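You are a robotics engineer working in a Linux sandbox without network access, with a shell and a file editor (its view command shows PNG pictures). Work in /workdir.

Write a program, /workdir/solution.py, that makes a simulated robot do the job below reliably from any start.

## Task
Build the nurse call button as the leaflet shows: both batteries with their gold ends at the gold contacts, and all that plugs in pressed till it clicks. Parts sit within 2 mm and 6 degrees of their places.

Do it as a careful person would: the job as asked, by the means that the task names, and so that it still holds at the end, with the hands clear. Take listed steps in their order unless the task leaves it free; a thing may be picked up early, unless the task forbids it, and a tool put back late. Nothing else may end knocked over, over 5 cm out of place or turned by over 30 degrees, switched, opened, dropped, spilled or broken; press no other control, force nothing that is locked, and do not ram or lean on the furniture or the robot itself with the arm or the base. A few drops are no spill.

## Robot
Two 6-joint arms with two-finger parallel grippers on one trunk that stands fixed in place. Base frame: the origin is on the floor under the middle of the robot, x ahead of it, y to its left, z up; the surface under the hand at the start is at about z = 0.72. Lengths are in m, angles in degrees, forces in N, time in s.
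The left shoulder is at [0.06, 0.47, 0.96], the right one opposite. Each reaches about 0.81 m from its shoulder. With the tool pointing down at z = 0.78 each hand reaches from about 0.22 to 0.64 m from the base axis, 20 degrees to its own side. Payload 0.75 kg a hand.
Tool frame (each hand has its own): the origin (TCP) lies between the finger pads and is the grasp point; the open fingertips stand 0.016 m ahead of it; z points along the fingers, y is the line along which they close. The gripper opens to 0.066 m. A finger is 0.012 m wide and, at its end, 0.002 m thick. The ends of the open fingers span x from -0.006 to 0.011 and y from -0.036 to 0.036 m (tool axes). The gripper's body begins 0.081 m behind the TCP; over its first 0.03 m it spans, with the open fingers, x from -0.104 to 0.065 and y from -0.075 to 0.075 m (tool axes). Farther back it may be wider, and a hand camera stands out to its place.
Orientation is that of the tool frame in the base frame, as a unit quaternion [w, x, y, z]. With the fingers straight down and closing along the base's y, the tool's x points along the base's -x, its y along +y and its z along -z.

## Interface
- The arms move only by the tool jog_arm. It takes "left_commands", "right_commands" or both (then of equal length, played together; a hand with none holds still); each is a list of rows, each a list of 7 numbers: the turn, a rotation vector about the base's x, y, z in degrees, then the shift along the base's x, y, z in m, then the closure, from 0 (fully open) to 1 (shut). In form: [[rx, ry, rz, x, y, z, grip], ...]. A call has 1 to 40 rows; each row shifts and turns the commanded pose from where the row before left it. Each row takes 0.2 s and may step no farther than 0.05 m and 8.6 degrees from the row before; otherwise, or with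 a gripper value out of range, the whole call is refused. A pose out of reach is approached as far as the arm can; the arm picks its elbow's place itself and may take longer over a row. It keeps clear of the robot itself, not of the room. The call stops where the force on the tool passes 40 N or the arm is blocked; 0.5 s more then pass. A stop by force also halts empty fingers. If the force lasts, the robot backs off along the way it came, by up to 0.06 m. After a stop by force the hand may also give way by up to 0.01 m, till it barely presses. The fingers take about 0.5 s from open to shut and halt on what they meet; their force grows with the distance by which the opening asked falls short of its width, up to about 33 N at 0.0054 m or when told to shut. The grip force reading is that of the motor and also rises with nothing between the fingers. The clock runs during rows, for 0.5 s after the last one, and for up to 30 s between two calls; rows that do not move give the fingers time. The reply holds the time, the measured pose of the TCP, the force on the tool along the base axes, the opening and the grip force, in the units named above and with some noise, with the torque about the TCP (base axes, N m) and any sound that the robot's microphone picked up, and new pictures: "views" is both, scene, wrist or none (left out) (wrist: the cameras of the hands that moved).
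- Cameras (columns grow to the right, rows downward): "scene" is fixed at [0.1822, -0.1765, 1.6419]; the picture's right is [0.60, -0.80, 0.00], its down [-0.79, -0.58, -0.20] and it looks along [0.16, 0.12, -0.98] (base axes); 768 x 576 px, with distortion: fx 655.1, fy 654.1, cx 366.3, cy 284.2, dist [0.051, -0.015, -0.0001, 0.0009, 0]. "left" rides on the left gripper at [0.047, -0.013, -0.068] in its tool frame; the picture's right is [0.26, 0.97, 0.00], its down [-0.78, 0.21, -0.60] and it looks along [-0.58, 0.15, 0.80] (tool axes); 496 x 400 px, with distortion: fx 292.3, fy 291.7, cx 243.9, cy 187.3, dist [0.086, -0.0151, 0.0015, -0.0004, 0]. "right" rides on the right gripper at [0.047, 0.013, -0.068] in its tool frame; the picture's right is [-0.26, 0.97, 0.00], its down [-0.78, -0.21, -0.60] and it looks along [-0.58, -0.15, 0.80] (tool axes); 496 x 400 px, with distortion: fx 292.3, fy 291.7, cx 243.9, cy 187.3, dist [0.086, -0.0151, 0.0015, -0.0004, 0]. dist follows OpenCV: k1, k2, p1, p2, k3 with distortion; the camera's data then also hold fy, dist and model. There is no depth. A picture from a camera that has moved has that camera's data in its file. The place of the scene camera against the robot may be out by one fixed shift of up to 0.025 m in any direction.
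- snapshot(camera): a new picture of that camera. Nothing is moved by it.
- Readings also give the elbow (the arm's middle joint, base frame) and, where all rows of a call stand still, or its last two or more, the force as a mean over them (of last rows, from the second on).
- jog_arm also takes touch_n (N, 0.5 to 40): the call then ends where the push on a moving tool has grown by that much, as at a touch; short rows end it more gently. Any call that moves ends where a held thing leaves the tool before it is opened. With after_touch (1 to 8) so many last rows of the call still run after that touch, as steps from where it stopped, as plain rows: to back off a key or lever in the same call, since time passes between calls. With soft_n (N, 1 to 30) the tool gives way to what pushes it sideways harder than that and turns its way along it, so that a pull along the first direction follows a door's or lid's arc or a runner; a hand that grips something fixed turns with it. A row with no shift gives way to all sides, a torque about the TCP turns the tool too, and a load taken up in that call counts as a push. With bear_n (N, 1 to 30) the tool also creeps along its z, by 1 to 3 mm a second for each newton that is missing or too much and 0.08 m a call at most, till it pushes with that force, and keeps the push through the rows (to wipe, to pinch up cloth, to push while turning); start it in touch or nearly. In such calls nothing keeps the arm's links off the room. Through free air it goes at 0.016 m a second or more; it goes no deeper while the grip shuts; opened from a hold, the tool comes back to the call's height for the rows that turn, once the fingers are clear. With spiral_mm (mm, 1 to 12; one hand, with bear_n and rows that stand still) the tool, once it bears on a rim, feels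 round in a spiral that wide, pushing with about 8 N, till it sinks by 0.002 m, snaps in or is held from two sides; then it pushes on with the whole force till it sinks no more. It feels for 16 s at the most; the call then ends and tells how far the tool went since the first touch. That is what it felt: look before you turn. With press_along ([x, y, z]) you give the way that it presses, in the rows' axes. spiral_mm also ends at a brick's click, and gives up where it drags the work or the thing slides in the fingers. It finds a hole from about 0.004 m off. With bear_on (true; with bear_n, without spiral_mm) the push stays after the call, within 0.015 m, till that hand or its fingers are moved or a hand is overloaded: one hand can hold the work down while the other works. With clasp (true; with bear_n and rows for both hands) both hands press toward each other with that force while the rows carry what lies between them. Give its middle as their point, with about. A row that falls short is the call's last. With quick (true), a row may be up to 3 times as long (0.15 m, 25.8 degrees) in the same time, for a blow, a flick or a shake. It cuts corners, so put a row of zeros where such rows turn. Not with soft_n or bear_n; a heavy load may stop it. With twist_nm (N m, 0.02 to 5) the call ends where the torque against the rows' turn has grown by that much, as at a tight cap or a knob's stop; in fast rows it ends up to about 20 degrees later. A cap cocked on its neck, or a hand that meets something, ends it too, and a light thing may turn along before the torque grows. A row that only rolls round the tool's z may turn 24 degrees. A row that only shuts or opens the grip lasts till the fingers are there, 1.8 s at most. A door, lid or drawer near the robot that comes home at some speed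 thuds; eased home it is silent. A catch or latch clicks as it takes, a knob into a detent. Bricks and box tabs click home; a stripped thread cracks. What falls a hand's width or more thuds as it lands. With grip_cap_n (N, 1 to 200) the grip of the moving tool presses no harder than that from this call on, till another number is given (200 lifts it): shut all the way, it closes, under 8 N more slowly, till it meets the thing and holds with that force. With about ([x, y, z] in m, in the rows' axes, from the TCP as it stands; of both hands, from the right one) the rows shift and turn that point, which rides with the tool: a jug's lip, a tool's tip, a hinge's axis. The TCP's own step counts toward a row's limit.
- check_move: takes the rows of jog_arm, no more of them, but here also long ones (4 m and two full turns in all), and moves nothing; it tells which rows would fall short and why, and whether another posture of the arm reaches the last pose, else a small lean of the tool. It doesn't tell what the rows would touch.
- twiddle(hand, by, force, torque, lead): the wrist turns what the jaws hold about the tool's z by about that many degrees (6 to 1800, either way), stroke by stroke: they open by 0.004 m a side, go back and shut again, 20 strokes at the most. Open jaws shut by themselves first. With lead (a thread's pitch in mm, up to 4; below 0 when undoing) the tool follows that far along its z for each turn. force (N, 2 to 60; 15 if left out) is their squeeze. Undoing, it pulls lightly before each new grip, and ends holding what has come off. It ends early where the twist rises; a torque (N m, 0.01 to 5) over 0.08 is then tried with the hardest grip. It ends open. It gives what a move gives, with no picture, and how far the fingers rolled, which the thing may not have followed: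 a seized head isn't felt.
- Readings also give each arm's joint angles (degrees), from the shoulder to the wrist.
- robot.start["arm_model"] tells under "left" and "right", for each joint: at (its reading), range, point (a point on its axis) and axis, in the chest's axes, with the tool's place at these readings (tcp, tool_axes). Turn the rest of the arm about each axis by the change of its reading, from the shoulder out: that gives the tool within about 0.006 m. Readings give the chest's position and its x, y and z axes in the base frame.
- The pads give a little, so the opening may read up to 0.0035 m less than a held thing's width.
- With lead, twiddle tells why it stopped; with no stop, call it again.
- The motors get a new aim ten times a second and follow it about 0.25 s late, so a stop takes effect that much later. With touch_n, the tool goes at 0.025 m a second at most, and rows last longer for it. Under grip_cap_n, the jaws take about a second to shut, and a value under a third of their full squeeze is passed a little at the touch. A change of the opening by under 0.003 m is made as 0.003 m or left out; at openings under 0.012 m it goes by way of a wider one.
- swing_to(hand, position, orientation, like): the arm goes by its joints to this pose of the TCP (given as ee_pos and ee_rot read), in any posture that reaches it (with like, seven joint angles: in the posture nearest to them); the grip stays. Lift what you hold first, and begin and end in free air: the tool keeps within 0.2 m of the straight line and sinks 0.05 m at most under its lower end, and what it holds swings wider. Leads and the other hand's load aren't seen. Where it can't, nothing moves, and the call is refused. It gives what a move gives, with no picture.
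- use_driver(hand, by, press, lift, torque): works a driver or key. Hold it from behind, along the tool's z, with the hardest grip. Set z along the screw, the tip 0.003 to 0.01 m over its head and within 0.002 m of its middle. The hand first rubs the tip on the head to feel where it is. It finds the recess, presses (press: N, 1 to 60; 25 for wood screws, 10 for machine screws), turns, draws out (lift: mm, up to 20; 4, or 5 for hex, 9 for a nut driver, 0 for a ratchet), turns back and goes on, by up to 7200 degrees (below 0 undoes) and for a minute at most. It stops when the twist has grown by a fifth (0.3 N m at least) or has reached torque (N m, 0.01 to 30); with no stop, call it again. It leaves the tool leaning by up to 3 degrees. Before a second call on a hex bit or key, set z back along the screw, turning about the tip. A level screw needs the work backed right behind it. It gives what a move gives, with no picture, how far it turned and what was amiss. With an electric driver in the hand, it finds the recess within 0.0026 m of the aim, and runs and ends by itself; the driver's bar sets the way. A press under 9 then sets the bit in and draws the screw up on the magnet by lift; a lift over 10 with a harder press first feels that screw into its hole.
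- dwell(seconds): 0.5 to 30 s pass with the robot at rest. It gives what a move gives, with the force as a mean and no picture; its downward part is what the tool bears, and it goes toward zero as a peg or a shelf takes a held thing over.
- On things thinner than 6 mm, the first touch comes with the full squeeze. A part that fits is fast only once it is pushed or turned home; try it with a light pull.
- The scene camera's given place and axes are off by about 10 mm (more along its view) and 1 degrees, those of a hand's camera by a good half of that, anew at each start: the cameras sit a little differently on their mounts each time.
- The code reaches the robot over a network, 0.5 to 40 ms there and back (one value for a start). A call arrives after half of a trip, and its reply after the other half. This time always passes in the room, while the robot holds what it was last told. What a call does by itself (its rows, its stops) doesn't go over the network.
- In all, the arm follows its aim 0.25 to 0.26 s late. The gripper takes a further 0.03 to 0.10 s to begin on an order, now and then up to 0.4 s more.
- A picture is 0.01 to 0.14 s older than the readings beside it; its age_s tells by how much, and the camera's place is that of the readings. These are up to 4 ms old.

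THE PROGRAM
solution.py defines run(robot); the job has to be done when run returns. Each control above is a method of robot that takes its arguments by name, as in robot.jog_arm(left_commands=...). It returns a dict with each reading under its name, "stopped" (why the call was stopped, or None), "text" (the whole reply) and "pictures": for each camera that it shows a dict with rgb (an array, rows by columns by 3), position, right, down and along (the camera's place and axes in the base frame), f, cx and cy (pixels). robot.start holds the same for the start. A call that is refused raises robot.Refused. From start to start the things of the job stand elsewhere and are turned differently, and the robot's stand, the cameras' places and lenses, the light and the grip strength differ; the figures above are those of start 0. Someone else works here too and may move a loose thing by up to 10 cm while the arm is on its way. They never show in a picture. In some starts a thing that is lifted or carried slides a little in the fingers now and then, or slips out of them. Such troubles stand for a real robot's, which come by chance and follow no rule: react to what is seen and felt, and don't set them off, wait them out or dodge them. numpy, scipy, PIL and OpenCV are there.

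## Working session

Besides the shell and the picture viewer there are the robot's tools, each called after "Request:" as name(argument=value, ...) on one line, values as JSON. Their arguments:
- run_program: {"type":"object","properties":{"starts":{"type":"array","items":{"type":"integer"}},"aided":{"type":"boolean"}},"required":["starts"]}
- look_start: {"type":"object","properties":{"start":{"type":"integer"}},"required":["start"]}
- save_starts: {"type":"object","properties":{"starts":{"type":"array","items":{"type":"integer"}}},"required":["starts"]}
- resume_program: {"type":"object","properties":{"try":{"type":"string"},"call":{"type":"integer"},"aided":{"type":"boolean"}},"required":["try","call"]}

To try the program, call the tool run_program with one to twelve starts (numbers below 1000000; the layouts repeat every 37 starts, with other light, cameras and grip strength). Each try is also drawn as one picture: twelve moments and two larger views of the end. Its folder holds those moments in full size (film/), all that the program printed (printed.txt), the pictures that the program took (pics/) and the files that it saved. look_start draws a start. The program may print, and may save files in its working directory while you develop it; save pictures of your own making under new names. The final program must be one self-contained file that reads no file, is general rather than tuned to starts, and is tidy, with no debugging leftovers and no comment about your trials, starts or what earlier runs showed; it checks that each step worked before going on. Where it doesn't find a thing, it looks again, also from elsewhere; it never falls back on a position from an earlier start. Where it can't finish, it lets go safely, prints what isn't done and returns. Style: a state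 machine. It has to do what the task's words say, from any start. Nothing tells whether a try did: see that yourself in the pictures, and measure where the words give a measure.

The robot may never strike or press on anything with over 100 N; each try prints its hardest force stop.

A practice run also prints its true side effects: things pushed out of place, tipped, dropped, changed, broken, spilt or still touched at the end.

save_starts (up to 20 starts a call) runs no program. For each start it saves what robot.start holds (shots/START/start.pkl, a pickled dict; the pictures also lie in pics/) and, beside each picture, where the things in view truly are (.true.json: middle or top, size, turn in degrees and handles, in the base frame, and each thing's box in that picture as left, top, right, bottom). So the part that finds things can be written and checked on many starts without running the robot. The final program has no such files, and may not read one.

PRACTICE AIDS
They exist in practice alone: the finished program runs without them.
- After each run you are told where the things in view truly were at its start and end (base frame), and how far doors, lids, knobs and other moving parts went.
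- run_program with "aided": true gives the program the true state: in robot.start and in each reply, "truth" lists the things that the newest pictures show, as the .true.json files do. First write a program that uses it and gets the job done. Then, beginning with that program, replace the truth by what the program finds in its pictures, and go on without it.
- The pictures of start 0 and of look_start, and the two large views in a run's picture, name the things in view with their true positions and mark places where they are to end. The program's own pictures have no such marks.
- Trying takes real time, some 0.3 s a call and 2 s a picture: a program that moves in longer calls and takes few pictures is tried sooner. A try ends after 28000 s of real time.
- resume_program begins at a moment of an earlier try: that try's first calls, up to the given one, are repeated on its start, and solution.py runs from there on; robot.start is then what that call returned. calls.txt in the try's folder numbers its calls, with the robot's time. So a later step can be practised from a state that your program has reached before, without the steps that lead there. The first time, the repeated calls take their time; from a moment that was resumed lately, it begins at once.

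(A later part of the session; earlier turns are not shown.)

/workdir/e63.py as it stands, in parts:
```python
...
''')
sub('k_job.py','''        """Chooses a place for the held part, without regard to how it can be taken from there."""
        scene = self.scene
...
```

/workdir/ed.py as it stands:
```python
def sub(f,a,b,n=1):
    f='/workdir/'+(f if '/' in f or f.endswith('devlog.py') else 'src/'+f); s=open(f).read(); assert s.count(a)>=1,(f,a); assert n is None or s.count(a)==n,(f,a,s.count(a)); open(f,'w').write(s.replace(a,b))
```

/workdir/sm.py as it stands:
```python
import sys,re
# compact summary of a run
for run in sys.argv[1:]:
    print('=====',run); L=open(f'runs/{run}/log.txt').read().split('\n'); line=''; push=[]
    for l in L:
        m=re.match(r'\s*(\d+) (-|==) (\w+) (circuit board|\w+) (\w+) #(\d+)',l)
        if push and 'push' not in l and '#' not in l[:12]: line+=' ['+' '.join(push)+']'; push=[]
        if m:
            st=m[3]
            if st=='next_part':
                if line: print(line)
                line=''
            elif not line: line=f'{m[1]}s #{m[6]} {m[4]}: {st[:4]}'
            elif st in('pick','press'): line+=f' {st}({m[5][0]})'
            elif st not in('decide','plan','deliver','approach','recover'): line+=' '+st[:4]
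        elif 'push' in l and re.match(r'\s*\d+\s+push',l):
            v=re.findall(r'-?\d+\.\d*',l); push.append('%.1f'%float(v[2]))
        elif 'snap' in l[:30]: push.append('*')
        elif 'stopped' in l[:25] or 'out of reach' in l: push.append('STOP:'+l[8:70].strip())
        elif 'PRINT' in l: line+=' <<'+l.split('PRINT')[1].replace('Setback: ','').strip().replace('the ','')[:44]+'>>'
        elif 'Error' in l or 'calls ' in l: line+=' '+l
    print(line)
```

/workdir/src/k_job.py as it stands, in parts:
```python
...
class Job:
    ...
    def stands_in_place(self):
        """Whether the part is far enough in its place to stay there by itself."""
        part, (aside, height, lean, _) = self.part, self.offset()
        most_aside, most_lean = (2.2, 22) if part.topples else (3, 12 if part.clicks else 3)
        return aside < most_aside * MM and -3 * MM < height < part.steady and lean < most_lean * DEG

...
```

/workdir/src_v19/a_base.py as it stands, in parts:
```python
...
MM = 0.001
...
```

View /workdir/v/a.png

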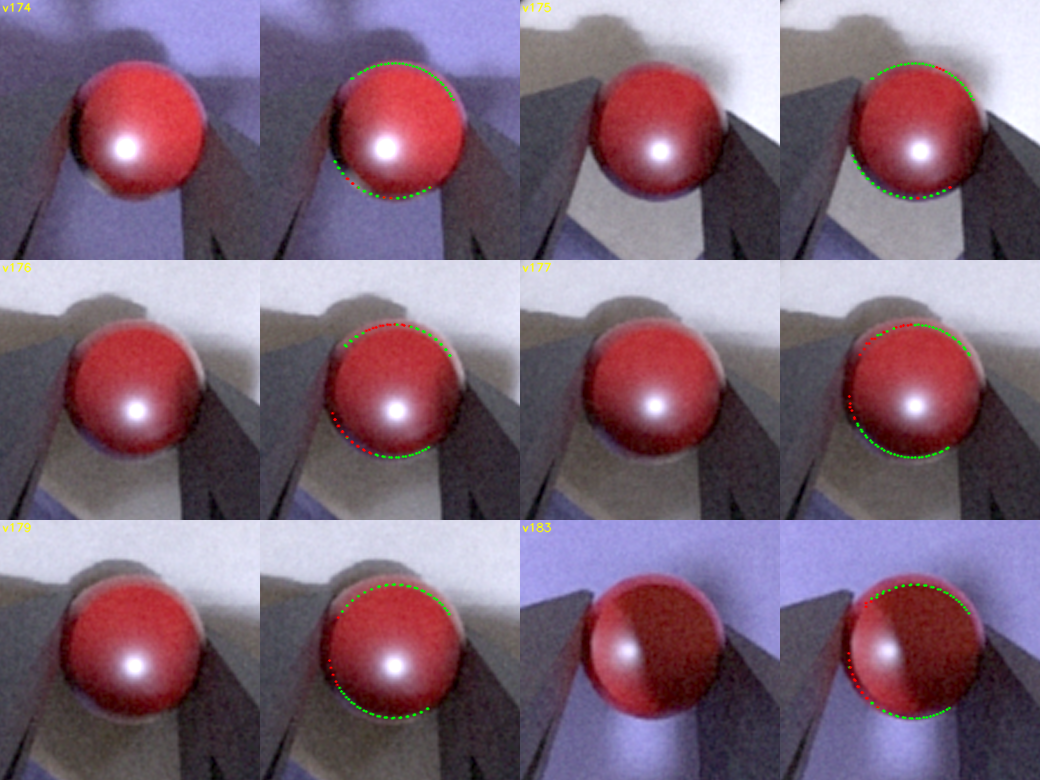

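```bash
cd /workdir && cat t42.py; grep -h "insert lens\|insert key" runs/036_*/log.txt | sed 's/#.*cpu [0-9]*//' | cut -c5-90
```

```text
from dev import *
import re
from collections import defaultdict
TH=job_things(); NM=[t.name for t in TH]; D=defaultdict(list)
for f in sorted(glob.glob('runs/0[1-9]*/log.txt')):
    run=f.split('/')[1]
    if run<(sys.argv[1] if len(sys.argv)>1 else '014') or not os.path.exists(f'runs/{run}/shots.pkl'): continue
    S,I=pickle.load(open(f'runs/{run}/shots.pkl','rb')); st=None; fresh=False
    for l in open(f):
        m=re.match(r'\s*\d+ (-|==) (\w+) (circuit board|\w+) (\w+) #',l)
        if m:
            st,part=m[2],m[3]
            if st=='pick': fresh=True
        m=re.match(r'\s*\d+\s+v(\d+) (circuit board|\w+) ok',l)
        if m and st=='insert' and fresh and m[2]==part and part not in('battery',):
            fresh=False; s=S[int(m[1])]; i=NM.index(part); p=TH[i]; h=TH.index(p.host)
            if part not in s['truth'] or p.host.name not in s['truth']: continue
            t=s['truth'][part][0]; b=s['truth'][p.host.name][0]; yaw=s['truth']['back'][0]['yaw']
            H=s['poses'][h]; U=s['poses'][2]; ztrue={'circuit board':.739,'cover':.734,'back':.729}[p.host.name]
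            Ht=pose((*b['centre'][:2],ztrue),rot_z(b['yaw']*DEG))
            e=apply(inv(H),apply(s['poses'][i],p.centre))-apply(inv(Ht),t['centre']); e=H[:3,:3]@e
            tool=s['tool']; x=unit(tool[:3,0]*(1,1,0)); y=np.cross(x,UP); ray=unit(apply(s['poses'][i],p.centre)-s['camera'][:3,3])
            if norm(e)<.006: D[part].append((e@x/MM,e@y/MM,e[2]/MM,ray@x/-ray[2],run,t['tilt']))
for k,v in D.items():
    a=np.array([x[:4] for x in v]); print(k,len(a),'x y z slope: mean',a.mean(0).round(2).tolist(),'sd',a.std(0).round(2).tolist(),'corr xz %.2f'%np.corrcoef(a[:,0],a[:,2])[0,1])
print([(x[4][:3]+x[4][9:],*np.round(x[:3],1).tolist()) for x in D['lamp']])
 - insert lens right    [-0.6 -0.  -2.3] [-0.  -1.1 -0.4]
 - insert key right    [-3.2  0.3 -1. ] [ 0.2 -0.4  0.2]
 - insert lens right    [ 0.6 -0.1 -1.6] [-0.1 -0.3 -0.2]
 - insert key right    [-1.   0.2 -0.2] [-0.5  0.9  0. ]
 - insert lens right    [ 0.5 -0.2  2.2] [-0.3 -0.1 -0.4]
 - insert key right    [-0.9  0.3  0.3] [-1.2  3.3  0.5]
 - insert lens left    [1.3 0.1 0.1] [ 0.4 -0.4  0.1]
 - insert key right    [-0.7  0.   0.8] [ 0.8 -0.4  0.1]
 - insert lens left    [ 1.3 -0.2 -1.6] [-0.5 -1.9 -0. ]
 - insert key right    [0.7 0.2 0.2] [-0.1  0.4 -0.1]
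 - insert lens left    [ 0.7  0.  -0.3] [0.4 0.4 0. ]
 - insert key left    [-2.8 -0.1 -0.3] [ 0.7  0.1 -0.5]
 - insert lens left    [-0.2 -0.2  0.3] [ 0.4 -0.2 -0. ]
 - insert lens left    [-2.3  1.1  3.9] [ 0.5  0.1 -0.4]
 - insert lens left    [-3.   1.4  4.8] [ 0.6  0.1 -0.4]
 - insert lens left    [-0.3  0.   0.1] [ 0.   0.8 -0. ]
 - insert lens left    [-2.6  1.2  5. ] [0.2 1.  0. ]
 - insert lens left    [-3.1  1.4  5.8] [0.2 0.2 0.3]
 - insert lens left    [-0.1 -0.2  1.8] [ 0.1  0.1 -0.1]
 - insert lens left    [-2.7  1.2  7. ] [-0.2 -0.4  0.4]
 - insert key right    [-0.5  0.2  0.9] [-1.4 -2.3 -0.4]
 - insert lens right    [-2.3 -0.5  0.3] [-0.6  5.7 -0.4]
 - insert key right    [ 0.5  0.1 -1.4] [-0.3 -0.1 -0. ]
 - insert lens left    [ 0.1  0.2 -2.6] [0.2 0.3 0.1]
 - insert key left    [-0.6 -0.2  0.9] [ 0.7 -0.4  0.5]
 - insert lens left    [0.1 0.4 2.2] [-0.3  1.5  0. ]
 - insert key left    [ 2.1 -0.1 -0.8] [-0.1 -0.3 -0.1]
 - insert lens right    [-0.5 -0.5  0.5] [-0.  -0.2 -0.3]
 - insert key right    [-0.9 -0.1  1.6] [ 0.2 -0.3 -0.1]
```

```bash
cd /workdir && export OMP_NUM_THREADS=1 OPENBLAS_NUM_THREADS=1 && python t42.py 020 | cut -c1-200; python sm.py $(ls runs | grep "^036") | grep "lens:\|key:" | cut -c1-200
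```

```text
circuit board 33 x y z slope: mean [-0.04, -0.01, -0.05, -0.18] sd [0.56, 0.42, 0.69, 0.46] corr xz 0.01
buzzer 25 x y z slope: mean [-0.4, -0.15, -1.02, -0.24] sd [0.62, 0.52, 1.65, 0.24] corr xz 0.57
lamp 30 x y z slope: mean [-0.09, 0.25, -0.35, -0.35] sd [1.2, 1.14, 2.21, 0.28] corr xz 0.18
radio 26 x y z slope: mean [0.0, 0.08, -0.22, -0.43] sd [0.7, 0.61, 1.1, 0.65] corr xz 0.64
switch 18 x y z slope: mean [0.16, -0.0, -0.41, -0.29] sd [0.6, 0.61, 0.82, 0.25] corr xz 0.66
cover 18 x y z slope: mean [-0.39, -0.41, -1.12, -0.17] sd [1.1, 1.09, 0.95, 0.44] corr xz 0.09
lens 24 x y z slope: mean [-0.4, 0.02, -2.29, -0.33] sd [0.55, 0.61, 1.78, 0.31] corr xz -0.39
key 16 x y z slope: mean [-0.22, 0.11, -0.64, -0.29] sd [0.46, 0.48, 0.65, 0.24] corr xz 0.40
[('0291', 1.6, 0.5, 2.1), ('02911', -0.5, -0.5, -3.4), ('02912', 0.2, 0.5, -1.3), ('02915', -1.0, 0.3, -2.0), ('02925', -0.2, 0.7, -1.6), ('02925', 0.6, -0.6, 2.7), ('02925', 0.1, -0.5, -1.2), ('02925
978s #483 lens: exam pick(r) inse [2.4 -0.5 -0.7 -0.9 * -1.4 -0.4] chec
1045s #524 key: exam pick(r) inse [2.5 0.2 * -1.1 -1.1] chec
1091s #555 key: fini <<The call button is built.>> 1098 calls 556 pics 140 real 2029 cpu 246 setbacks 1
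1130s #566 lens: exam pick(r) inse [2.6 -0.7 -1.0 * -1.7 -1.5] chec
1177s #596 key: exam pick(r) inse [0.8 -0.3 -0.5 * -1.1 -1.3] chec
1219s #623 key: fini <<The call button is built.>> 1226 calls 624 pics 156 real 2303 cpu 280 setbacks 1
888s #418 lens: exam pick(r) inse [2.0 -1.6 -2.9 -5.2 -2.9] chec press(r) [1.4 0.7 0.0 * -0.5 0.9] chec
950s #468 key: exam pick(r) inse [4.4 3.6] [4.6 -0.3 * -1.1 -0.9] chec
1028s #517 key: fini <<The call button is built.>> 1035 calls 518 pics 123 real 1941 cpu 255 setbacks 2
954s #481 lens: exam pick(r) set_ [3.7 1.1] exam pick(l) set_ [2.2 1.0] exam pick(l) set_ [0.9 1.0] exam pick(l) set_ [1.1 1.1] exam pick(l) inse [0.8 0.4 * -0.9 -0.3] chec
1243s #623 key: exam pick(r) inse [6.2 1.4 * -0.5 -0.4] chec
1318s #662 key: fini <<The call button is built.>> 1325 calls 663 pics 155 real 2467 cpu 367 setbacks 3
468s #202 lens: sear
719s #374 lens: exam pick(l) inse [3.9 0.6 -0.1 * -0.7 -0.6] chec
794s #415 key: exam pick(r) inse [3.7 0.4 * -0.5 -0.2] chec
871s #454 key: fini <<The call button is built.>>  879 calls 455 pics 110 real 1684 cpu 213 setbacks 0
1300s #695 lens: exam pick(r) set_ [-0.2 -0.2] exam pick(l) inse [0.4 0.2 0.2 0.1 0.2 0.2] chec press(l) [1.5 * 0.2 0.7] chec
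1423s #774 key: exam pick(r) set_ [0.6 0.5] exam pick(l) inse [1.2 * -0.4 -0.3] chec
1543s #834 key: fini <<The call button is built.>> 1550 calls 835 pics 168 real 2661 cpu 315 setbacks 6
1484s #673 lens: exam pick(r) set_ [-1.1 -0.9] exam pick(l) inse [-0.0 -0.0 -0.3 -0.4 -0.9 1.1] inse [2.0 -3.9 -6.7 -5.3] inse [3.0 -3.9 -4.5 -4.1] <<lens does not go in.>> set_ [-2.1 -6.2] exam
1648s #780 lens: exam pick(l) inse [4.6 -0.1 -0.7 -0.9 -1.1 -0.4] inse [3.1 -4.4 -3.8] inse [0.5 -3.8 -4.0 -3.4] <<lens does not go in.>> set_ [-1.4 -3.7] exam
1757s #859 lens: exam pick(l) inse [0.9 -0.4 -0.4 -0.5 -0.7 1.5] inse [0.6 -2.0 -2.3 -2.5 -3.0 -3.4] chec insp press(l) [2.4 1.5 0.8 * 0.0 0.9] chec
1851s #929 key: exam pick(r) inse [1.8 0.5 -0.2 * -0.7 -0.6] chec
1932s #969 key: fini <<The call button is built.>> 1940 calls 970 pics 223 real 3205 cpu 398 setbacks 9
98s #19 key: sear exam
716s #331 lens: sear
1311s #649 lens: exam pick(r) set_ [-0.0 -0.0] exam pick(r) set_ [-1.4 -1.2] exam pick(r) inse [4.0 4.1] [4.1 3.9 2.2 -0.9 * -1.6 -1.3] chec
1518s #754 key: exam pick(r) inse [4.7 4.4] [4.5 5.2] [1.8 * -0.7 -0.6] chec
1612s #820 key: fini <<The call button is built.>> 1620 calls 821 pics 179 real 2828 cpu 365 setbacks 2
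1227s #597 lens: exam pick(r) set_ [0.6 0.6] exam pick(l) inse [1.6 0.2 * -0.9 -0.8] chec
1338s #655 key: exam pick(r) set_ [1.0 0.9] exam pick(l) inse [1.0 * -1.1 -0.9] chec
1434s #714 key: fini <<The call button is built.>> 1441 calls 715 pics 165 real 2569 cpu 350 setbacks 3
1069s #581 lens: exam pick(l) inse [2.8 -0.6 -0.9 -0.9 -1.0 -0.9] chec insp press(l) [2.2 1.6 * 0.4 0.7] chec
1188s #657 key: exam pick(r) set_ [0.4 0.4] exam pick(l) inse [1.5 0.8 0.8 0.7 0.6 1.0] chec press(l) [3.5 2.3 * 1.9 1.5] chec
1311s #729 key: fini <<The call button is built.>> 1320 calls 730 pics 153 real 2405 cpu 244 setbacks 1
1126s #565 lens: exam pick(r) inse [-0.8 -2.5 -2.7 * -3.3 -3.0] chec
1181s #601 key: exam pick(r) inse [5.8 0.4 * -1.1 -1.0] chec
1233s #637 key: fini <<The call button is built.>> 1241 calls 638 pics 139 real 2166 cpu 260 setbacks 4
```

```bash
cd /workdir && python - <<'E'
from ed import sub
sub('k_job.py','return aside < most_aside * MM and -3 * MM < height < part.steady','return aside < most_aside * MM and -7 * MM < height < part.steady')
E
./build.sh; grep -h "lens" runs/036_start18/log.txt | grep "decide\|deliver\|plan" | cut -c1-150 | tail -22; grep "  plan" runs/036_start18/log.txt | tail -12; python sm.py 036_start9 036_start5 036_start7| cut -c1-330 | grep "<<"
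```

```text
built
 974 - decide lens right #488 cpu 304 U[ 134.3 -198.2   -1.7] tilt 90 yaw 0 | err [ 0.3  0.8 -1.7] tilt 90 yaw 0 [280.6 -36.7  89.9   0.3] 
 974 - plan lens right #488 cpu 304   
 994 - deliver lens right #500 cpu 306 U[ 134.8 -198.3   28.3] tilt 89 yaw 87 | err [-0.2  0.7 -0.7] tilt 90 yaw -1  [0.6 0.  0.3] [-0.   0.3  0. ]
1022 - decide lens right #516 cpu 316 U[103.5 -68.6   8.4] tilt 74 yaw -31 | err [ 1.5  0.4 -0.6] tilt 90 yaw -31 [181.4 -26.6  73.8   0.2] 
1022 - plan lens right #516 cpu 316   
1053 - deliver lens left #528 cpu 320 U[100.1 -70.2  35.8] tilt 72 yaw 91 | err [ 1.1  0.8 -0.2] tilt 89 yaw -29  [-0.5 -0.   0.2] [-0.2 -0.2 -0. ]
1089 - decide lens left #543 cpu 331 U[-164.2 -100.9   10.5] tilt 89 yaw -81 | err [ 2.8 -0.9  1.5] tilt 90 yaw -81 [142.  -25.4  89.4  -0.1] 
1089 - plan lens left #543 cpu 331   
1109 - deliver lens left #553 cpu 334 U[-165.  -100.7   40.3] tilt 88 yaw 94 | err [ 3.  -1.7  1.3] tilt 90 yaw -80  [-0.3  0.   0.5] [ 0.1 -0.2  0. ]
1151 - decide lens left #570 cpu 346 U[-212.1  -84.9   10.1] tilt 89 yaw -25 | err [ 3.9 -1.9  1.1] tilt 90 yaw -26 [170.3 -26.2  89.2   0.3] 
1151 - plan lens left #570 cpu 346   
1179 - deliver lens left #587 cpu 349 U[-212.8  -88.1   39.3] tilt 88 yaw -16 | err [ 3.2 -2.1  1.3] tilt 90 yaw -24  [ 0.4 -0.  -0.7] [ 0.1 -0.8  0. 
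1205 - decide lens left #598 cpu 354 U[-209.5  -72.1    9.2] tilt 1 yaw 90 | err [ 3.5 -1.1  1.2] tilt 0 yaw -16 [162.  -27.1   1.    0. ] 
1205 - plan lens left #598 cpu 354   
1222 - deliver lens left #608 cpu 355 U[-211.3  -70.6   43. ] tilt 2 yaw 92 | err [ 2.7 -2.6  1. ] tilt 1 yaw -15  [ 1.3 -0.   0.9] [ 0.2 -0.1  0. ]
1243 - decide lens left #623 cpu 356 U[-63.8  -0.2  34.2] tilt 1 yaw 0 | err [ 0.2 -0.2 -0.8] tilt 0 yaw -166 [ 0.5 -1.2  1.3  0. ] 
 974    plan rw18:0>0t90 lw18:27>39~24 lw18:0>0 cost 14.6 2.0s
 994    plan held>0t90 lw18:27>39~24 lw18:0>0 cost 14.5 2.1s
1022    plan lw18:22>42~12 lw18:0>0 cost 10.2 3.3s
1053    plan held>42~12 lw18:9>9 cost 7.4 2.2s
1089    plan lw18:30>39~24 lw18:9>9 cost 15.5 2.5s
1109    plan held>37~24 lw18:0>0 cost 10.9 2.1s
1151    plan lw18:30>39~24 lw18:9>9 cost 20.9 2.9s
1179    plan held>38~24 lw18:0>0 cost 14.1 1.9s
1205    plan lw18:8>9 cost 0.7 0.2s
1222    plan held>9 cost 0.6 0.2s
1265    plan rw36:18>18 cost 2.9 0.2s
1294    plan held>18 cost 2.4 0.1s
146s #29 radio: sear exam <<radio is not where it was.>>
162s #32 circuit board: exam pick(l) <<fingers do not get round circuit board.>>
406s #162 lamp: exam <<lamp is not where it was.>>
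1000s #496 cover: exam pick(r) [STOP:#522 stopped in row 7 (right hand): the held thing left the to] <<part slipped out of right hand.>>
1233s #637 key: fini <<The call button is built.>> 1241 calls 638 pics 139 real 2166 cpu 260 setbacks 4
115s #21 radio: sear exam <<radio is not where it was.>>
302s #108 lamp: exam <<lamp is not where it was.>>
461s #163 radio: exam pick(l) set_ [2.9 2.9] exam pick(l) inse [6.8 6.7] [6.7 6.6 6.4 6.3 6.5] inse [7.1 7.2 7.1 6.7 6.6 7.2] inse [7.4 7.1 7.1 7.1 7.2] <<radio does not go in.>> set_ [1.0 1.1] exam
1434s #714 key: fini <<The call button is built.>> 1441 calls 715 pics 165 real 2569 cpu 350 setbacks 3
341s #153 lamp: exam pick(l) set_ [-0.8 -0.8] exam pick(l) inse [3.4 -2.0 -4.5 -4.6] inse [1.8 -3.6 -3.6 -3.6 -9.9 -10.1] inse <<lamp cannot be lined up with its place.>> put_ set_ [1.6 1.5] exam pick(l) inse [6.4 6.3] [5.7 5.4] [5.9 5.2 4.2 * -0.3 -0.4] chec
1311s #729 key: fini <<The call button is built.>> 1320 calls 730 pics 153 real 2405 cpu 244 setbacks 1
```

Request:
run_program(starts=[3,32,17,19,21,22,23,28,35,36,29,33], aided=true)

```text
start 3: the program ran to its end; ended at 175 s after 53 calls; force stops 0; side effects: nc card is still touched; picture: runs/040_start3/film.png
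truly, at the start (base frame, m): circuit board middle [0.545, 0.15, 0.741], turned -90.0 degrees; signal lamp middle [0.561, 0.008, 0.736], turned -53.0 degrees; round buzzer middle [0.442, 0.076, 0.735], turned 48.0 degrees; push switch middle [0.456, -0.06, 0.736], turned 11.0 degrees; radio module middle [0.352, 0.249, 0.735], turned -158.0 degrees; battery cell middle [0.531, -0.282, 0.736], turned -151.0 degrees; battery cell middle [0.331, -0.222, 0.736], turned 132.0 degrees; call unit cover middle [0.39, -0.035, 0.742], turned -90.0 degrees; round call key middle [0.324, -0.337, 0.733], turned -108.0 degrees; lamp lens middle [0.454, -0.1, 0.737], turned -102.0 degrees; purple work board middle [0.46, -0.035, 0.728], turned -90.0 degrees; call unit back middle [0.51, -0.035, 0.739], turned -90.0 degrees; call button leaflet middle [0.695, -0.035, 0.853], turned -90.0 degrees
truly, at the end (base frame, m): circuit board middle [0.51, -0.007, 0.752], turned -90.0 degrees; signal lamp middle [0.561, 0.008, 0.736], turned -53.0 degrees; round buzzer middle [0.442, 0.076, 0.735], turned 48.0 degrees; push switch middle [0.456, -0.06, 0.736], turned 11.0 degrees; radio module middle [0.352, 0.249, 0.735], turned -158.0 degrees; battery cell middle [0.531, -0.282, 0.736], turned -151.0 degrees; battery cell middle [0.331, -0.222, 0.736], turned 132.0 degrees; call unit cover middle [0.39, -0.035, 0.742], turned -90.0 degrees; round call key middle [0.324, -0.337, 0.733], turned -108.0 degrees; lamp lens middle [0.454, -0.1, 0.737], turned -102.0 degrees; call unit back middle [0.51, -0.035, 0.739], turned -90.0 degrees; purple work board middle [0.46, -0.035, 0.728], turned -90.0 degrees; call button leaflet middle [0.695, -0.035, 0.853], turned -90.0 degrees; thumb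 nut middle [0.5, 0.058, 0.34], turned -90.0 degrees; thumb nut middle [0.5, 0.123, 0.34], turned -90.0 degrees
CRASH , line 2214, in push
    return self.arm.press(T, height, forces, lambda trail: self.rig.clicks > clicks or stuck(trail), play)
           ~~~~~~~~~~~~~~^^^^^^^^^^^^^^^^^^^^^^^^^^^^^^^^^^^^^^^^^^^^^^^^^^^^^^^^^^^^^^^^^^^^^^^^^^^^^^^^^
TypeError: press() takes 5 positional arguments but 6 were given

calls 53 pics 17 real 493 cpu 90 setbacks 0

start 32: the program ran to its end; ended at 251 s after 74 calls; force stops 0; side effects: nc card is still touched; picture: runs/040_start32/film.png
truly, at the start (base frame, m): circuit board middle [0.595, 0.15, 0.741], turned -90.0 degrees; signal lamp middle [0.572, 0.075, 0.736], turned 155.0 degrees; round buzzer middle [0.504, 0.126, 0.735], turned 98.0 degrees; push switch middle [0.51, 0.155, 0.736], turned -90.0 degrees; radio module middle [0.355, 0.136, 0.726], turned 1.0 degrees; battery cell middle [0.56, -0.212, 0.736], turned 48.0 degrees; battery cell middle [0.502, -0.237, 0.736], turned 139.0 degrees; call unit cover middle [0.427, -0.02, 0.742], turned -60.0 degrees; round call key middle [0.365, -0.305, 0.733], turned -108.0 degrees; lamp lens middle [0.399, -0.144, 0.737], turned -146.0 degrees; purple work board middle [0.51, -0.035, 0.728], turned -90.0 degrees; call unit back middle [0.56, -0.035, 0.739], turned -90.0 degrees
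truly, at the end (base frame, m): circuit board middle [0.56, -0.007, 0.751], turned -91.0 degrees; round buzzer middle [0.504, 0.126, 0.735], turned 98.0 degrees; push switch middle [0.51, 0.155, 0.736], turned -90.0 degrees; battery cell middle [0.561, -0.213, 0.736], turned 48.0 degrees; battery cell middle [0.503, -0.236, 0.736], turned 139.0 degrees; call unit cover middle [0.427, -0.02, 0.742], turned -60.0 degrees; round call key middle [0.365, -0.305, 0.733], turned -108.0 degrees; call unit back middle [0.56, -0.036, 0.739], turned -90.0 degrees; purple work board middle [0.51, -0.035, 0.728], turned -90.0 degrees; call button leaflet middle [0.749, 0.006, 0.853], turned -90.0 degrees
CRASH , line 2214, in push
    return self.arm.press(T, height, forces, lambda trail: self.rig.clicks > clicks or stuck(trail), play)
           ~~~~~~~~~~~~~~^^^^^^^^^^^^^^^^^^^^^^^^^^^^^^^^^^^^^^^^^^^^^^^^^^^^^^^^^^^^^^^^^^^^^^^^^^^^^^^^^
TypeError: press() takes 5 positional arguments but 6 were given

calls 74 pics 25 real 627 cpu 115 setbacks 1

start 17: the program ran to its end; ended at 242 s after 69 calls; force stops 0; side effects: nc card is still touched; picture: runs/040_start17/film.png
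truly, at the start (base frame, m): circuit board middle [0.495, 0.1, 0.741], turned -90.0 degrees; signal lamp middle [0.307, 0.036, 0.736], turned -147.0 degrees; round buzzer middle [0.392, 0.086, 0.735], turned -5.0 degrees; push switch middle [0.405, -0.048, 0.736], turned 53.0 degrees; radio module middle [0.478, 0.19, 0.735], turned -144.0 degrees; battery cell middle [0.51, -0.28, 0.736], turned -57.0 degrees; battery cell middle [0.333, -0.335, 0.736], turned -107.0 degrees; call unit cover middle [0.34, -0.085, 0.742], turned -90.0 degrees; round call key middle [0.359, -0.22, 0.737], turned 16.0 degrees; lamp lens middle [0.303, -0.196, 0.737], turned -118.0 degrees; purple work board middle [0.41, -0.085, 0.728], turned -90.0 degrees; call unit back middle [0.46, -0.085, 0.739], turned -90.0 degrees; call button leaflet middle [0.649, -0.094, 0.853], turned -90.0 degrees
truly, at the end (base frame, m): circuit board middle [0.459, -0.055, 0.749], turned -90.0 degrees; signal lamp middle [0.307, 0.036, 0.736], turned -147.0 degrees; round buzzer middle [0.392, 0.086, 0.735], turned -5.0 degrees; push switch middle [0.405, -0.048, 0.736], turned 53.0 degrees; radio module middle [0.478, 0.19, 0.735], turned -144.0 degrees; battery cell middle [0.51, -0.28, 0.736], turned -57.0 degrees; battery cell middle [0.332, -0.335, 0.736], turned -107.0 degrees; call unit cover middle [0.34, -0.085, 0.742], turned -90.0 degrees; round call key middle [0.359, -0.22, 0.737], turned 16.0 degrees; lamp lens middle [0.303, -0.196, 0.737], turned -118.0 degrees; call unit back middle [0.46, -0.085, 0.739], turned -90.0 degrees; purple work board middle [0.41, -0.085, 0.728], turned -90.0 degrees; call button leaflet middle [0.649, -0.094, 0.853], turned -90.0 degrees
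CRASH , line 2214, in push
    return self.arm.press(T, height, forces, lambda trail: self.rig.clicks > clicks or stuck(trail), play)
           ~~~~~~~~~~~~~~^^^^^^^^^^^^^^^^^^^^^^^^^^^^^^^^^^^^^^^^^^^^^^^^^^^^^^^^^^^^^^^^^^^^^^^^^^^^^^^^^
TypeError: press() takes 5 positional arguments but 6 were given

calls 69 pics 20 real 645 cpu 126 setbacks 1

start 19: the program ran to its end; ended at 222 s after 63 calls; force stops 0; side effects: nc card is still touched; picture: runs/040_start19/film.png
truly, at the start (base frame, m): circuit board middle [0.545, 0.2, 0.741], turned -90.0 degrees; signal lamp middle [0.557, 0.126, 0.736], turned -89.0 degrees; round buzzer middle [0.428, 0.046, 0.735], turned 83.0 degrees; push switch middle [0.503, 0.193, 0.736], turned 25.0 degrees; radio module middle [0.476, 0.245, 0.735], turned -56.0 degrees; battery cell middle [0.42, -0.096, 0.736], turned 54.0 degrees; battery cell middle [0.482, -0.167, 0.736], turned -177.0 degrees; call unit cover middle [0.349, 0.017, 0.742], turned -86.0 degrees; round call key middle [0.531, -0.213, 0.737], turned 53.0 degrees; lamp lens middle [0.409, -0.185, 0.737], turned -123.0 degrees; purple work board middle [0.46, 0.015, 0.728], turned -90.0 degrees; call unit back middle [0.51, 0.015, 0.739], turned -90.0 degrees; call button leaflet middle [0.696, 0.006, 0.853], turned -90.0 degrees
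truly, at the end (base frame, m): circuit board middle [0.51, 0.044, 0.75], turned -90.0 degrees; round buzzer middle [0.428, 0.046, 0.735], turned 83.0 degrees; push switch middle [0.503, 0.193, 0.736], turned 25.0 degrees; radio module middle [0.476, 0.245, 0.735], turned -56.0 degrees; battery cell middle [0.421, -0.097, 0.736], turned 54.0 degrees; battery cell middle [0.482, -0.166, 0.736], turned -177.0 degrees; call unit cover middle [0.349, 0.017, 0.742], turned -86.0 degrees; round call key middle [0.531, -0.213, 0.737], turned 53.0 degrees; lamp lens middle [0.409, -0.185, 0.737], turned -123.0 degrees; call unit back middle [0.51, 0.015, 0.739], turned -90.0 degrees; purple work board middle [0.46, 0.015, 0.728], turned -90.0 degrees; call button leaflet middle [0.696, 0.006, 0.853], turned -90.0 degrees
CRASH , line 2214, in push
    return self.arm.press(T, height, forces, lambda trail: self.rig.clicks > clicks or stuck(trail), play)
           ~~~~~~~~~~~~~~^^^^^^^^^^^^^^^^^^^^^^^^^^^^^^^^^^^^^^^^^^^^^^^^^^^^^^^^^^^^^^^^^^^^^^^^^^^^^^^^^
TypeError: press() takes 5 positional arguments but 6 were given

calls 63 pics 22 real 554 cpu 100 setbacks 0

start 21: the program ran to its end; ended at 206 s after 59 calls; force stops 0; side effects: nc card is still touched; picture: runs/040_start21/film.png
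truly, at the start (base frame, m): circuit board middle [0.545, 0.2, 0.741], turned -90.0 degrees; signal lamp middle [0.562, 0.281, 0.736], turned -4.0 degrees; round buzzer middle [0.465, 0.15, 0.735], turned -90.0 degrees; push switch middle [0.427, -0.019, 0.736], turned -20.0 degrees; radio module middle [0.431, 0.286, 0.735], turned -176.0 degrees; battery cell middle [0.341, -0.073, 0.736], turned -151.0 degrees; battery cell middle [0.334, -0.145, 0.736], turned 136.0 degrees; call unit cover middle [0.382, 0.103, 0.742], turned 69.0 degrees; round call key middle [0.524, -0.223, 0.737], turned 144.0 degrees; lamp lens middle [0.349, -0.023, 0.737], turned 159.0 degrees; purple work board middle [0.46, 0.015, 0.728], turned -90.0 degrees; call unit back middle [0.51, 0.015, 0.739], turned -90.0 degrees; call button leaflet middle [0.698, 0.013, 0.853], turned -90.0 degrees
truly, at the end (base frame, m): circuit board middle [0.51, 0.044, 0.751], turned -90.0 degrees; round buzzer middle [0.465, 0.15, 0.735], turned -90.0 degrees; push switch middle [0.427, -0.019, 0.736], turned -20.0 degrees; battery cell middle [0.341, -0.073, 0.736], turned -151.0 degrees; battery cell middle [0.334, -0.145, 0.736], turned 136.0 degrees; call unit cover middle [0.382, 0.103, 0.742], turned 69.0 degrees; lamp lens middle [0.349, -0.023, 0.737], turned 159.0 degrees; call unit back middle [0.51, 0.015, 0.739], turned -90.0 degrees; purple work board middle [0.46, 0.015, 0.728], turned -90.0 degrees; call button leaflet middle [0.698, 0.013, 0.853], turned -90.0 degrees
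CRASH , line 2214, in push
    return self.arm.press(T, height, forces, lambda trail: self.rig.clicks > clicks or stuck(trail), play)
           ~~~~~~~~~~~~~~^^^^^^^^^^^^^^^^^^^^^^^^^^^^^^^^^^^^^^^^^^^^^^^^^^^^^^^^^^^^^^^^^^^^^^^^^^^^^^^^^
TypeError: press() takes 5 positional arguments but 6 were given

calls 59 pics 22 real 546 cpu 94 setbacks 1

start 22: the program ran to its end; ended at 139 s after 45 calls; force stops 0; side effects: nc card is still touched; picture: runs/040_start22/film.png
truly, at the start (base frame, m): circuit board middle [0.545, 0.2, 0.741], turned -90.0 degrees; signal lamp middle [0.393, 0.149, 0.736], turned -42.0 degrees; round buzzer middle [0.497, 0.154, 0.735], turned 47.0 degrees; push switch middle [0.443, 0.142, 0.736], turned -173.0 degrees; radio module middle [0.33, 0.226, 0.735], turned -150.0 degrees; battery cell middle [0.554, -0.192, 0.736], turned -5.0 degrees; battery cell middle [0.45, -0.218, 0.736], turned -54.0 degrees; call unit cover middle [0.419, 0.257, 0.742], turned -92.0 degrees; round call key middle [0.419, -0.115, 0.737], turned 89.0 degrees; lamp lens middle [0.347, -0.226, 0.737], turned 73.0 degrees; purple work board middle [0.46, 0.015, 0.728], turned -90.0 degrees; call unit back middle [0.51, 0.015, 0.739], turned -90.0 degrees; call button leaflet middle [0.695, 0.026, 0.853], turned -90.0 degrees
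truly, at the end (base frame, m): circuit board middle [0.51, 0.044, 0.75], turned -90.0 degrees; signal lamp middle [0.393, 0.149, 0.736], turned -42.0 degrees; round buzzer middle [0.497, 0.154, 0.735], turned 47.0 degrees; push switch middle [0.443, 0.142, 0.736], turned -173.0 degrees; radio module middle [0.33, 0.226, 0.735], turned -150.0 degrees; battery cell middle [0.554, -0.191, 0.736], turned -5.0 degrees; battery cell middle [0.451, -0.218, 0.736], turned -54.0 degrees; call unit cover middle [0.419, 0.257, 0.742], turned -92.0 degrees; round call key middle [0.419, -0.115, 0.737], turned 89.0 degrees; lamp lens middle [0.347, -0.226, 0.737], turned 73.0 degrees; call unit back middle [0.51, 0.015, 0.739], turned -90.0 degrees; purple work board middle [0.46, 0.015, 0.728], turned -90.0 degrees; call button leaflet middle [0.695, 0.026, 0.853], turned -90.0 degrees
CRASH , line 2214, in push
    return self.arm.press(T, height, forces, lambda trail: self.rig.clicks > clicks or stuck(trail), play)
           ~~~~~~~~~~~~~~^^^^^^^^^^^^^^^^^^^^^^^^^^^^^^^^^^^^^^^^^^^^^^^^^^^^^^^^^^^^^^^^^^^^^^^^^^^^^^^^^
TypeError: press() takes 5 positional arguments but 6 were given

calls 45 pics 16 real 416 cpu 62 setbacks 0

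start 23: the program ran to its end; ended at 209 s after 62 calls; force stops 0; side effects: nc card is still touched; picture: runs/040_start23/film.png
truly, at the start (base frame, m): circuit board middle [0.495, 0.2, 0.741], turned -90.0 degrees; signal lamp middle [0.453, 0.22, 0.736], turned 167.0 degrees; round buzzer middle [0.394, 0.037, 0.735], turned -148.0 degrees; push switch middle [0.396, -0.004, 0.736], turned -78.0 degrees; radio module middle [0.336, 0.279, 0.735], turned -5.0 degrees; battery cell middle [0.454, -0.191, 0.736], turned 126.0 degrees; battery cell middle [0.279, -0.051, 0.736], turned 127.0 degrees; call unit cover middle [0.292, 0.086, 0.742], turned -92.0 degrees; round call key middle [0.396, -0.193, 0.737], turned 84.0 degrees; lamp lens middle [0.36, -0.102, 0.737], turned 3.0 degrees; call unit back middle [0.46, 0.015, 0.739], turned -90.0 degrees; purple work board middle [0.41, 0.015, 0.728], turned -90.0 degrees; call button leaflet middle [0.647, 0.016, 0.853], turned -90.0 degrees
truly, at the end (base frame, m): circuit board middle [0.46, 0.044, 0.75], turned -90.0 degrees; round buzzer middle [0.394, 0.037, 0.735], turned -148.0 degrees; push switch middle [0.396, -0.004, 0.736], turned -78.0 degrees; radio module middle [0.336, 0.279, 0.735], turned -5.0 degrees; battery cell middle [0.454, -0.191, 0.736], turned 126.0 degrees; battery cell middle [0.279, -0.051, 0.736], turned 127.0 degrees; call unit cover middle [0.292, 0.086, 0.742], turned -92.0 degrees; round call key middle [0.396, -0.193, 0.737], turned 84.0 degrees; lamp lens middle [0.36, -0.102, 0.737], turned 3.0 degrees; call unit back middle [0.46, 0.015, 0.739], turned -90.0 degrees; purple work board middle [0.41, 0.015, 0.728], turned -90.0 degrees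; call button leaflet middle [0.647, 0.016, 0.853], turned -90.0 degrees
CRASH , line 2214, in push
    return self.arm.press(T, height, forces, lambda trail: self.rig.clicks > clicks or stuck(trail), play)
           ~~~~~~~~~~~~~~^^^^^^^^^^^^^^^^^^^^^^^^^^^^^^^^^^^^^^^^^^^^^^^^^^^^^^^^^^^^^^^^^^^^^^^^^^^^^^^^^
TypeError: press() takes 5 positional arguments but 6 were given

calls 62 pics 24 real 549 cpu 99 setbacks 0

start 28: the program ran to its end; ended at 141 s after 48 calls; force stops 0; side effects: nc card is still touched; nc card does not stay where it was left; picture: runs/040_start28/film.png
truly, at the start (base frame, m): circuit board middle [0.545, 0.15, 0.741], turned -90.0 degrees; signal lamp middle [0.39, 0.071, 0.736], turned -29.0 degrees; round buzzer middle [0.431, 0.137, 0.735], turned 9.0 degrees; push switch middle [0.474, 0.115, 0.736], turned 64.0 degrees; radio module middle [0.356, 0.114, 0.735], turned 151.0 degrees; battery cell middle [0.56, -0.284, 0.736], turned -25.0 degrees; battery cell middle [0.488, -0.24, 0.736], turned 119.0 degrees; call unit cover middle [0.39, -0.035, 0.742], turned -90.0 degrees; round call key middle [0.373, -0.169, 0.737], turned -132.0 degrees; lamp lens middle [0.408, -0.226, 0.737], turned -110.0 degrees; purple work board middle [0.46, -0.035, 0.728], turned -90.0 degrees; call unit back middle [0.51, -0.035, 0.739], turned -90.0 degrees; call button leaflet middle [0.699, -0.024, 0.853], turned -90.0 degrees
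truly, at the end (base frame, m): circuit board middle [0.511, -0.006, 0.75], turned -90.0 degrees; signal lamp middle [0.39, 0.071, 0.736], turned -29.0 degrees; round buzzer middle [0.431, 0.137, 0.735], turned 9.0 degrees; push switch middle [0.474, 0.115, 0.736], turned 64.0 degrees; radio module middle [0.356, 0.114, 0.735], turned 151.0 degrees; battery cell middle [0.56, -0.283, 0.736], turned -25.0 degrees; battery cell middle [0.489, -0.24, 0.736], turned 119.0 degrees; call unit cover middle [0.39, -0.035, 0.742], turned -90.0 degrees; round call key middle [0.373, -0.169, 0.737], turned -132.0 degrees; lamp lens middle [0.408, -0.226, 0.737], turned -110.0 degrees; call unit back middle [0.51, -0.035, 0.739], turned -90.0 degrees; purple work board middle [0.46, -0.035, 0.728], turned -90.0 degrees; call button leaflet middle [0.699, -0.024, 0.853], turned -90.0 degrees
CRASH , line 2214, in push
    return self.arm.press(T, height, forces, lambda trail: self.rig.clicks > clicks or stuck(trail), play)
           ~~~~~~~~~~~~~~^^^^^^^^^^^^^^^^^^^^^^^^^^^^^^^^^^^^^^^^^^^^^^^^^^^^^^^^^^^^^^^^^^^^^^^^^^^^^^^^^
TypeError: press() takes 5 positional arguments but 6 were given

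calls 48 pics 16 real 419 cpu 62 setbacks 0

start 35: the program ran to its end; ended at 270 s after 70 calls; force stops 0; side effects: nc card is still touched; picture: runs/040_start35/film.png
truly, at the start (base frame, m): circuit board middle [0.545, 0.2, 0.741], turned -90.0 degrees; signal lamp middle [0.567, 0.022, 0.736], turned -65.0 degrees; round buzzer middle [0.458, 0.088, 0.735], turned -159.0 degrees; push switch middle [0.446, 0.152, 0.736], turned -68.0 degrees; radio module middle [0.462, 0.215, 0.735], turned 176.0 degrees; battery cell middle [0.546, -0.191, 0.736], turned 111.0 degrees; battery cell middle [0.331, -0.179, 0.736], turned -117.0 degrees; call unit cover middle [0.371, -0.002, 0.742], turned 103.0 degrees; round call key middle [0.549, -0.109, 0.737], turned 28.0 degrees; lamp lens middle [0.486, -0.201, 0.737], turned 145.0 degrees; purple work board middle [0.46, 0.015, 0.728], turned -90.0 degrees; call unit back middle [0.51, 0.015, 0.739], turned -90.0 degrees; call button leaflet middle [0.695, 0.015, 0.853], turned -90.0 degrees
truly, at the end (base frame, m): circuit board middle [0.51, 0.044, 0.75], turned -91.0 degrees; signal lamp middle [0.567, 0.022, 0.736], turned -65.0 degrees; round buzzer middle [0.458, 0.088, 0.735], turned -159.0 degrees; push switch middle [0.446, 0.152, 0.736], turned -68.0 degrees; radio module middle [0.462, 0.215, 0.735], turned 176.0 degrees; battery cell middle [0.546, -0.191, 0.736], turned 111.0 degrees; battery cell middle [0.331, -0.179, 0.736], turned -117.0 degrees; call unit cover middle [0.371, -0.002, 0.742], turned 103.0 degrees; round call key middle [0.549, -0.109, 0.737], turned 28.0 degrees; lamp lens middle [0.486, -0.201, 0.737], turned 145.0 degrees; call unit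 back middle [0.51, 0.015, 0.739], turned -90.0 degrees; purple work board middle [0.46, 0.015, 0.728], turned -90.0 degrees; call button leaflet middle [0.695, 0.015, 0.853], turned -90.0 degrees
CRASH , line 2214, in push
    return self.arm.press(T, height, forces, lambda trail: self.rig.clicks > clicks or stuck(trail), play)
           ~~~~~~~~~~~~~~^^^^^^^^^^^^^^^^^^^^^^^^^^^^^^^^^^^^^^^^^^^^^^^^^^^^^^^^^^^^^^^^^^^^^^^^^^^^^^^^^
TypeError: press() takes 5 positional arguments but 6 were given

calls 70 pics 25 real 647 cpu 130 setbacks 1

start 36: the program ran to its end; ended at 196 s after 63 calls; force stops 0; side effects: nc card is still touched; picture: runs/040_start36/film.png
truly, at the start (base frame, m): circuit board middle [0.495, 0.2, 0.741], turned -90.0 degrees; signal lamp middle [0.352, 0.173, 0.736], turned 100.0 degrees; round buzzer middle [0.405, 0.07, 0.735], turned 55.0 degrees; push switch middle [0.397, 0.111, 0.736], turned -124.0 degrees; radio module middle [0.428, 0.244, 0.735], turned -137.0 degrees; battery cell middle [0.44, -0.204, 0.736], turned -159.0 degrees; battery cell middle [0.34, -0.133, 0.736], turned -119.0 degrees; call unit cover middle [0.312, 0.049, 0.742], turned -108.0 degrees; round call key middle [0.265, -0.256, 0.733], turned -122.0 degrees; lamp lens middle [0.344, -0.181, 0.737], turned 83.0 degrees; call unit back middle [0.46, 0.015, 0.739], turned -90.0 degrees; purple work board middle [0.41, 0.015, 0.728], turned -90.0 degrees; call button leaflet middle [0.645, 0.015, 0.853], turned -90.0 degrees
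truly, at the end (base frame, m): circuit board middle [0.46, 0.044, 0.752], turned -90.0 degrees; signal lamp middle [0.352, 0.173, 0.736], turned 100.0 degrees; round buzzer middle [0.405, 0.07, 0.735], turned 55.0 degrees; push switch middle [0.397, 0.111, 0.736], turned -124.0 degrees; radio module middle [0.428, 0.244, 0.735], turned -137.0 degrees; battery cell middle [0.44, -0.205, 0.736], turned -159.0 degrees; battery cell middle [0.341, -0.134, 0.736], turned -119.0 degrees; call unit cover middle [0.312, 0.049, 0.742], turned -108.0 degrees; round call key middle [0.265, -0.256, 0.733], turned -121.0 degrees; lamp lens middle [0.344, -0.181, 0.737], turned 83.0 degrees; call unit back middle [0.46, 0.015, 0.739], turned -90.0 degrees; purple work board middle [0.41, 0.015, 0.728], turned -90.0 degrees; call button leaflet middle [0.645, 0.015, 0.853], turned -90.0 degrees
CRASH , line 2214, in push
    return self.arm.press(T, height, forces, lambda trail: self.rig.clicks > clicks or stuck(trail), play)
           ~~~~~~~~~~~~~~^^^^^^^^^^^^^^^^^^^^^^^^^^^^^^^^^^^^^^^^^^^^^^^^^^^^^^^^^^^^^^^^^^^^^^^^^^^^^^^^^
TypeError: press() takes 5 positional arguments but 6 were given

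calls 63 pics 22 real 509 cpu 85 setbacks 0

start 29: the program ran to its end; ended at 182 s after 52 calls; force stops 0; side effects: nc card is still touched; picture: runs/040_start29/film.png
truly, at the start (base frame, m): circuit board middle [0.545, 0.2, 0.741], turned -90.0 degrees; signal lamp middle [0.354, 0.28, 0.736], turned 123.0 degrees; round buzzer middle [0.491, 0.138, 0.735], turned -57.0 degrees; push switch middle [0.49, 0.195, 0.736], turned -87.0 degrees; radio module middle [0.312, 0.028, 0.726], turned 66.0 degrees; battery cell middle [0.373, -0.218, 0.736], turned 163.0 degrees; battery cell middle [0.523, -0.234, 0.736], turned -149.0 degrees; call unit cover middle [0.388, 0.062, 0.742], turned -96.0 degrees; round call key middle [0.35, -0.154, 0.737], turned -177.0 degrees; lamp lens middle [0.441, -0.206, 0.737], turned -54.0 degrees; purple work board middle [0.46, 0.015, 0.728], turned -90.0 degrees; call unit back middle [0.51, 0.015, 0.739], turned -90.0 degrees; call button leaflet middle [0.695, 0.015, 0.853], turned -90.0 degrees
truly, at the end (base frame, m): circuit board middle [0.51, 0.044, 0.75], turned -90.0 degrees; signal lamp middle [0.354, 0.28, 0.736], turned 123.0 degrees; round buzzer middle [0.491, 0.138, 0.735], turned -57.0 degrees; push switch middle [0.49, 0.195, 0.736], turned -87.0 degrees; radio module middle [0.312, 0.028, 0.726], turned 66.0 degrees; battery cell middle [0.373, -0.218, 0.736], turned 163.0 degrees; battery cell middle [0.523, -0.234, 0.736], turned -149.0 degrees; call unit cover middle [0.388, 0.062, 0.742], turned -96.0 degrees; lamp lens middle [0.441, -0.206, 0.737], turned -54.0 degrees; call unit back middle [0.51, 0.015, 0.739], turned -90.0 degrees; purple work board middle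 [0.46, 0.015, 0.728], turned -90.0 degrees; call button leaflet middle [0.695, 0.015, 0.853], turned -90.0 degrees
CRASH , line 2214, in push
    return self.arm.press(T, height, forces, lambda trail: self.rig.clicks > clicks or stuck(trail), play)
           ~~~~~~~~~~~~~~^^^^^^^^^^^^^^^^^^^^^^^^^^^^^^^^^^^^^^^^^^^^^^^^^^^^^^^^^^^^^^^^^^^^^^^^^^^^^^^^^
TypeError: press() takes 5 positional arguments but 6 were given

calls 52 pics 17 real 540 cpu 100 setbacks 0

start 33: the program ran to its end; ended at 304 s after 88 calls; force stops 0; side effects: nc card is still touched; picture: runs/040_start33/film.png
truly, at the start (base frame, m): circuit board middle [0.495, 0.05, 0.741], turned -90.0 degrees; signal lamp middle [0.478, -0.023, 0.736], turned -140.0 degrees; round buzzer middle [0.402, -0.061, 0.735], turned 54.0 degrees; push switch middle [0.431, 0.007, 0.736], turned -13.0 degrees; radio module middle [0.267, 0.039, 0.726], turned -52.0 degrees; battery cell middle [0.456, -0.322, 0.736], turned -1.0 degrees; battery cell middle [0.418, -0.378, 0.736], turned -161.0 degrees; call unit cover middle [0.34, -0.135, 0.742], turned -90.0 degrees; round call key middle [0.264, -0.092, 0.733], turned -79.0 degrees; lamp lens middle [0.435, -0.273, 0.737], turned 154.0 degrees; call unit back middle [0.46, -0.135, 0.739], turned -90.0 degrees; purple work board middle [0.41, -0.135, 0.728], turned -90.0 degrees; call button leaflet middle [0.645, -0.135, 0.853], turned -90.0 degrees
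truly, at the end (base frame, m): circuit board middle [0.46, -0.106, 0.751], turned -90.0 degrees; signal lamp middle [0.478, -0.023, 0.736], turned -140.0 degrees; round buzzer middle [0.402, -0.061, 0.735], turned 54.0 degrees; push switch middle [0.431, 0.007, 0.736], turned -13.0 degrees; radio module middle [0.267, 0.039, 0.726], turned -52.0 degrees; battery cell middle [0.456, -0.321, 0.736], turned -1.0 degrees; battery cell middle [0.417, -0.377, 0.736], turned -161.0 degrees; call unit cover middle [0.34, -0.135, 0.742], turned -90.0 degrees; round call key middle [0.264, -0.092, 0.733], turned -79.0 degrees; lamp lens middle [0.435, -0.273, 0.737], turned 154.0 degrees; call unit back middle [0.46, -0.135, 0.739], turned -90.0 degrees; purple work board middle [0.41, -0.135, 0.728], turned -90.0 degrees; call button leaflet middle [0.645, -0.135, 0.853], turned -90.0 degrees
CRASH , line 2214, in push
    return self.arm.press(T, height, forces, lambda trail: self.rig.clicks > clicks or stuck(trail), play)
           ~~~~~~~~~~~~~~^^^^^^^^^^^^^^^^^^^^^^^^^^^^^^^^^^^^^^^^^^^^^^^^^^^^^^^^^^^^^^^^^^^^^^^^^^^^^^^^^
TypeError: press() takes 5 positional arguments but 6 were given

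calls 88 pics 29 real 698 cpu 128 setbacks 1
```

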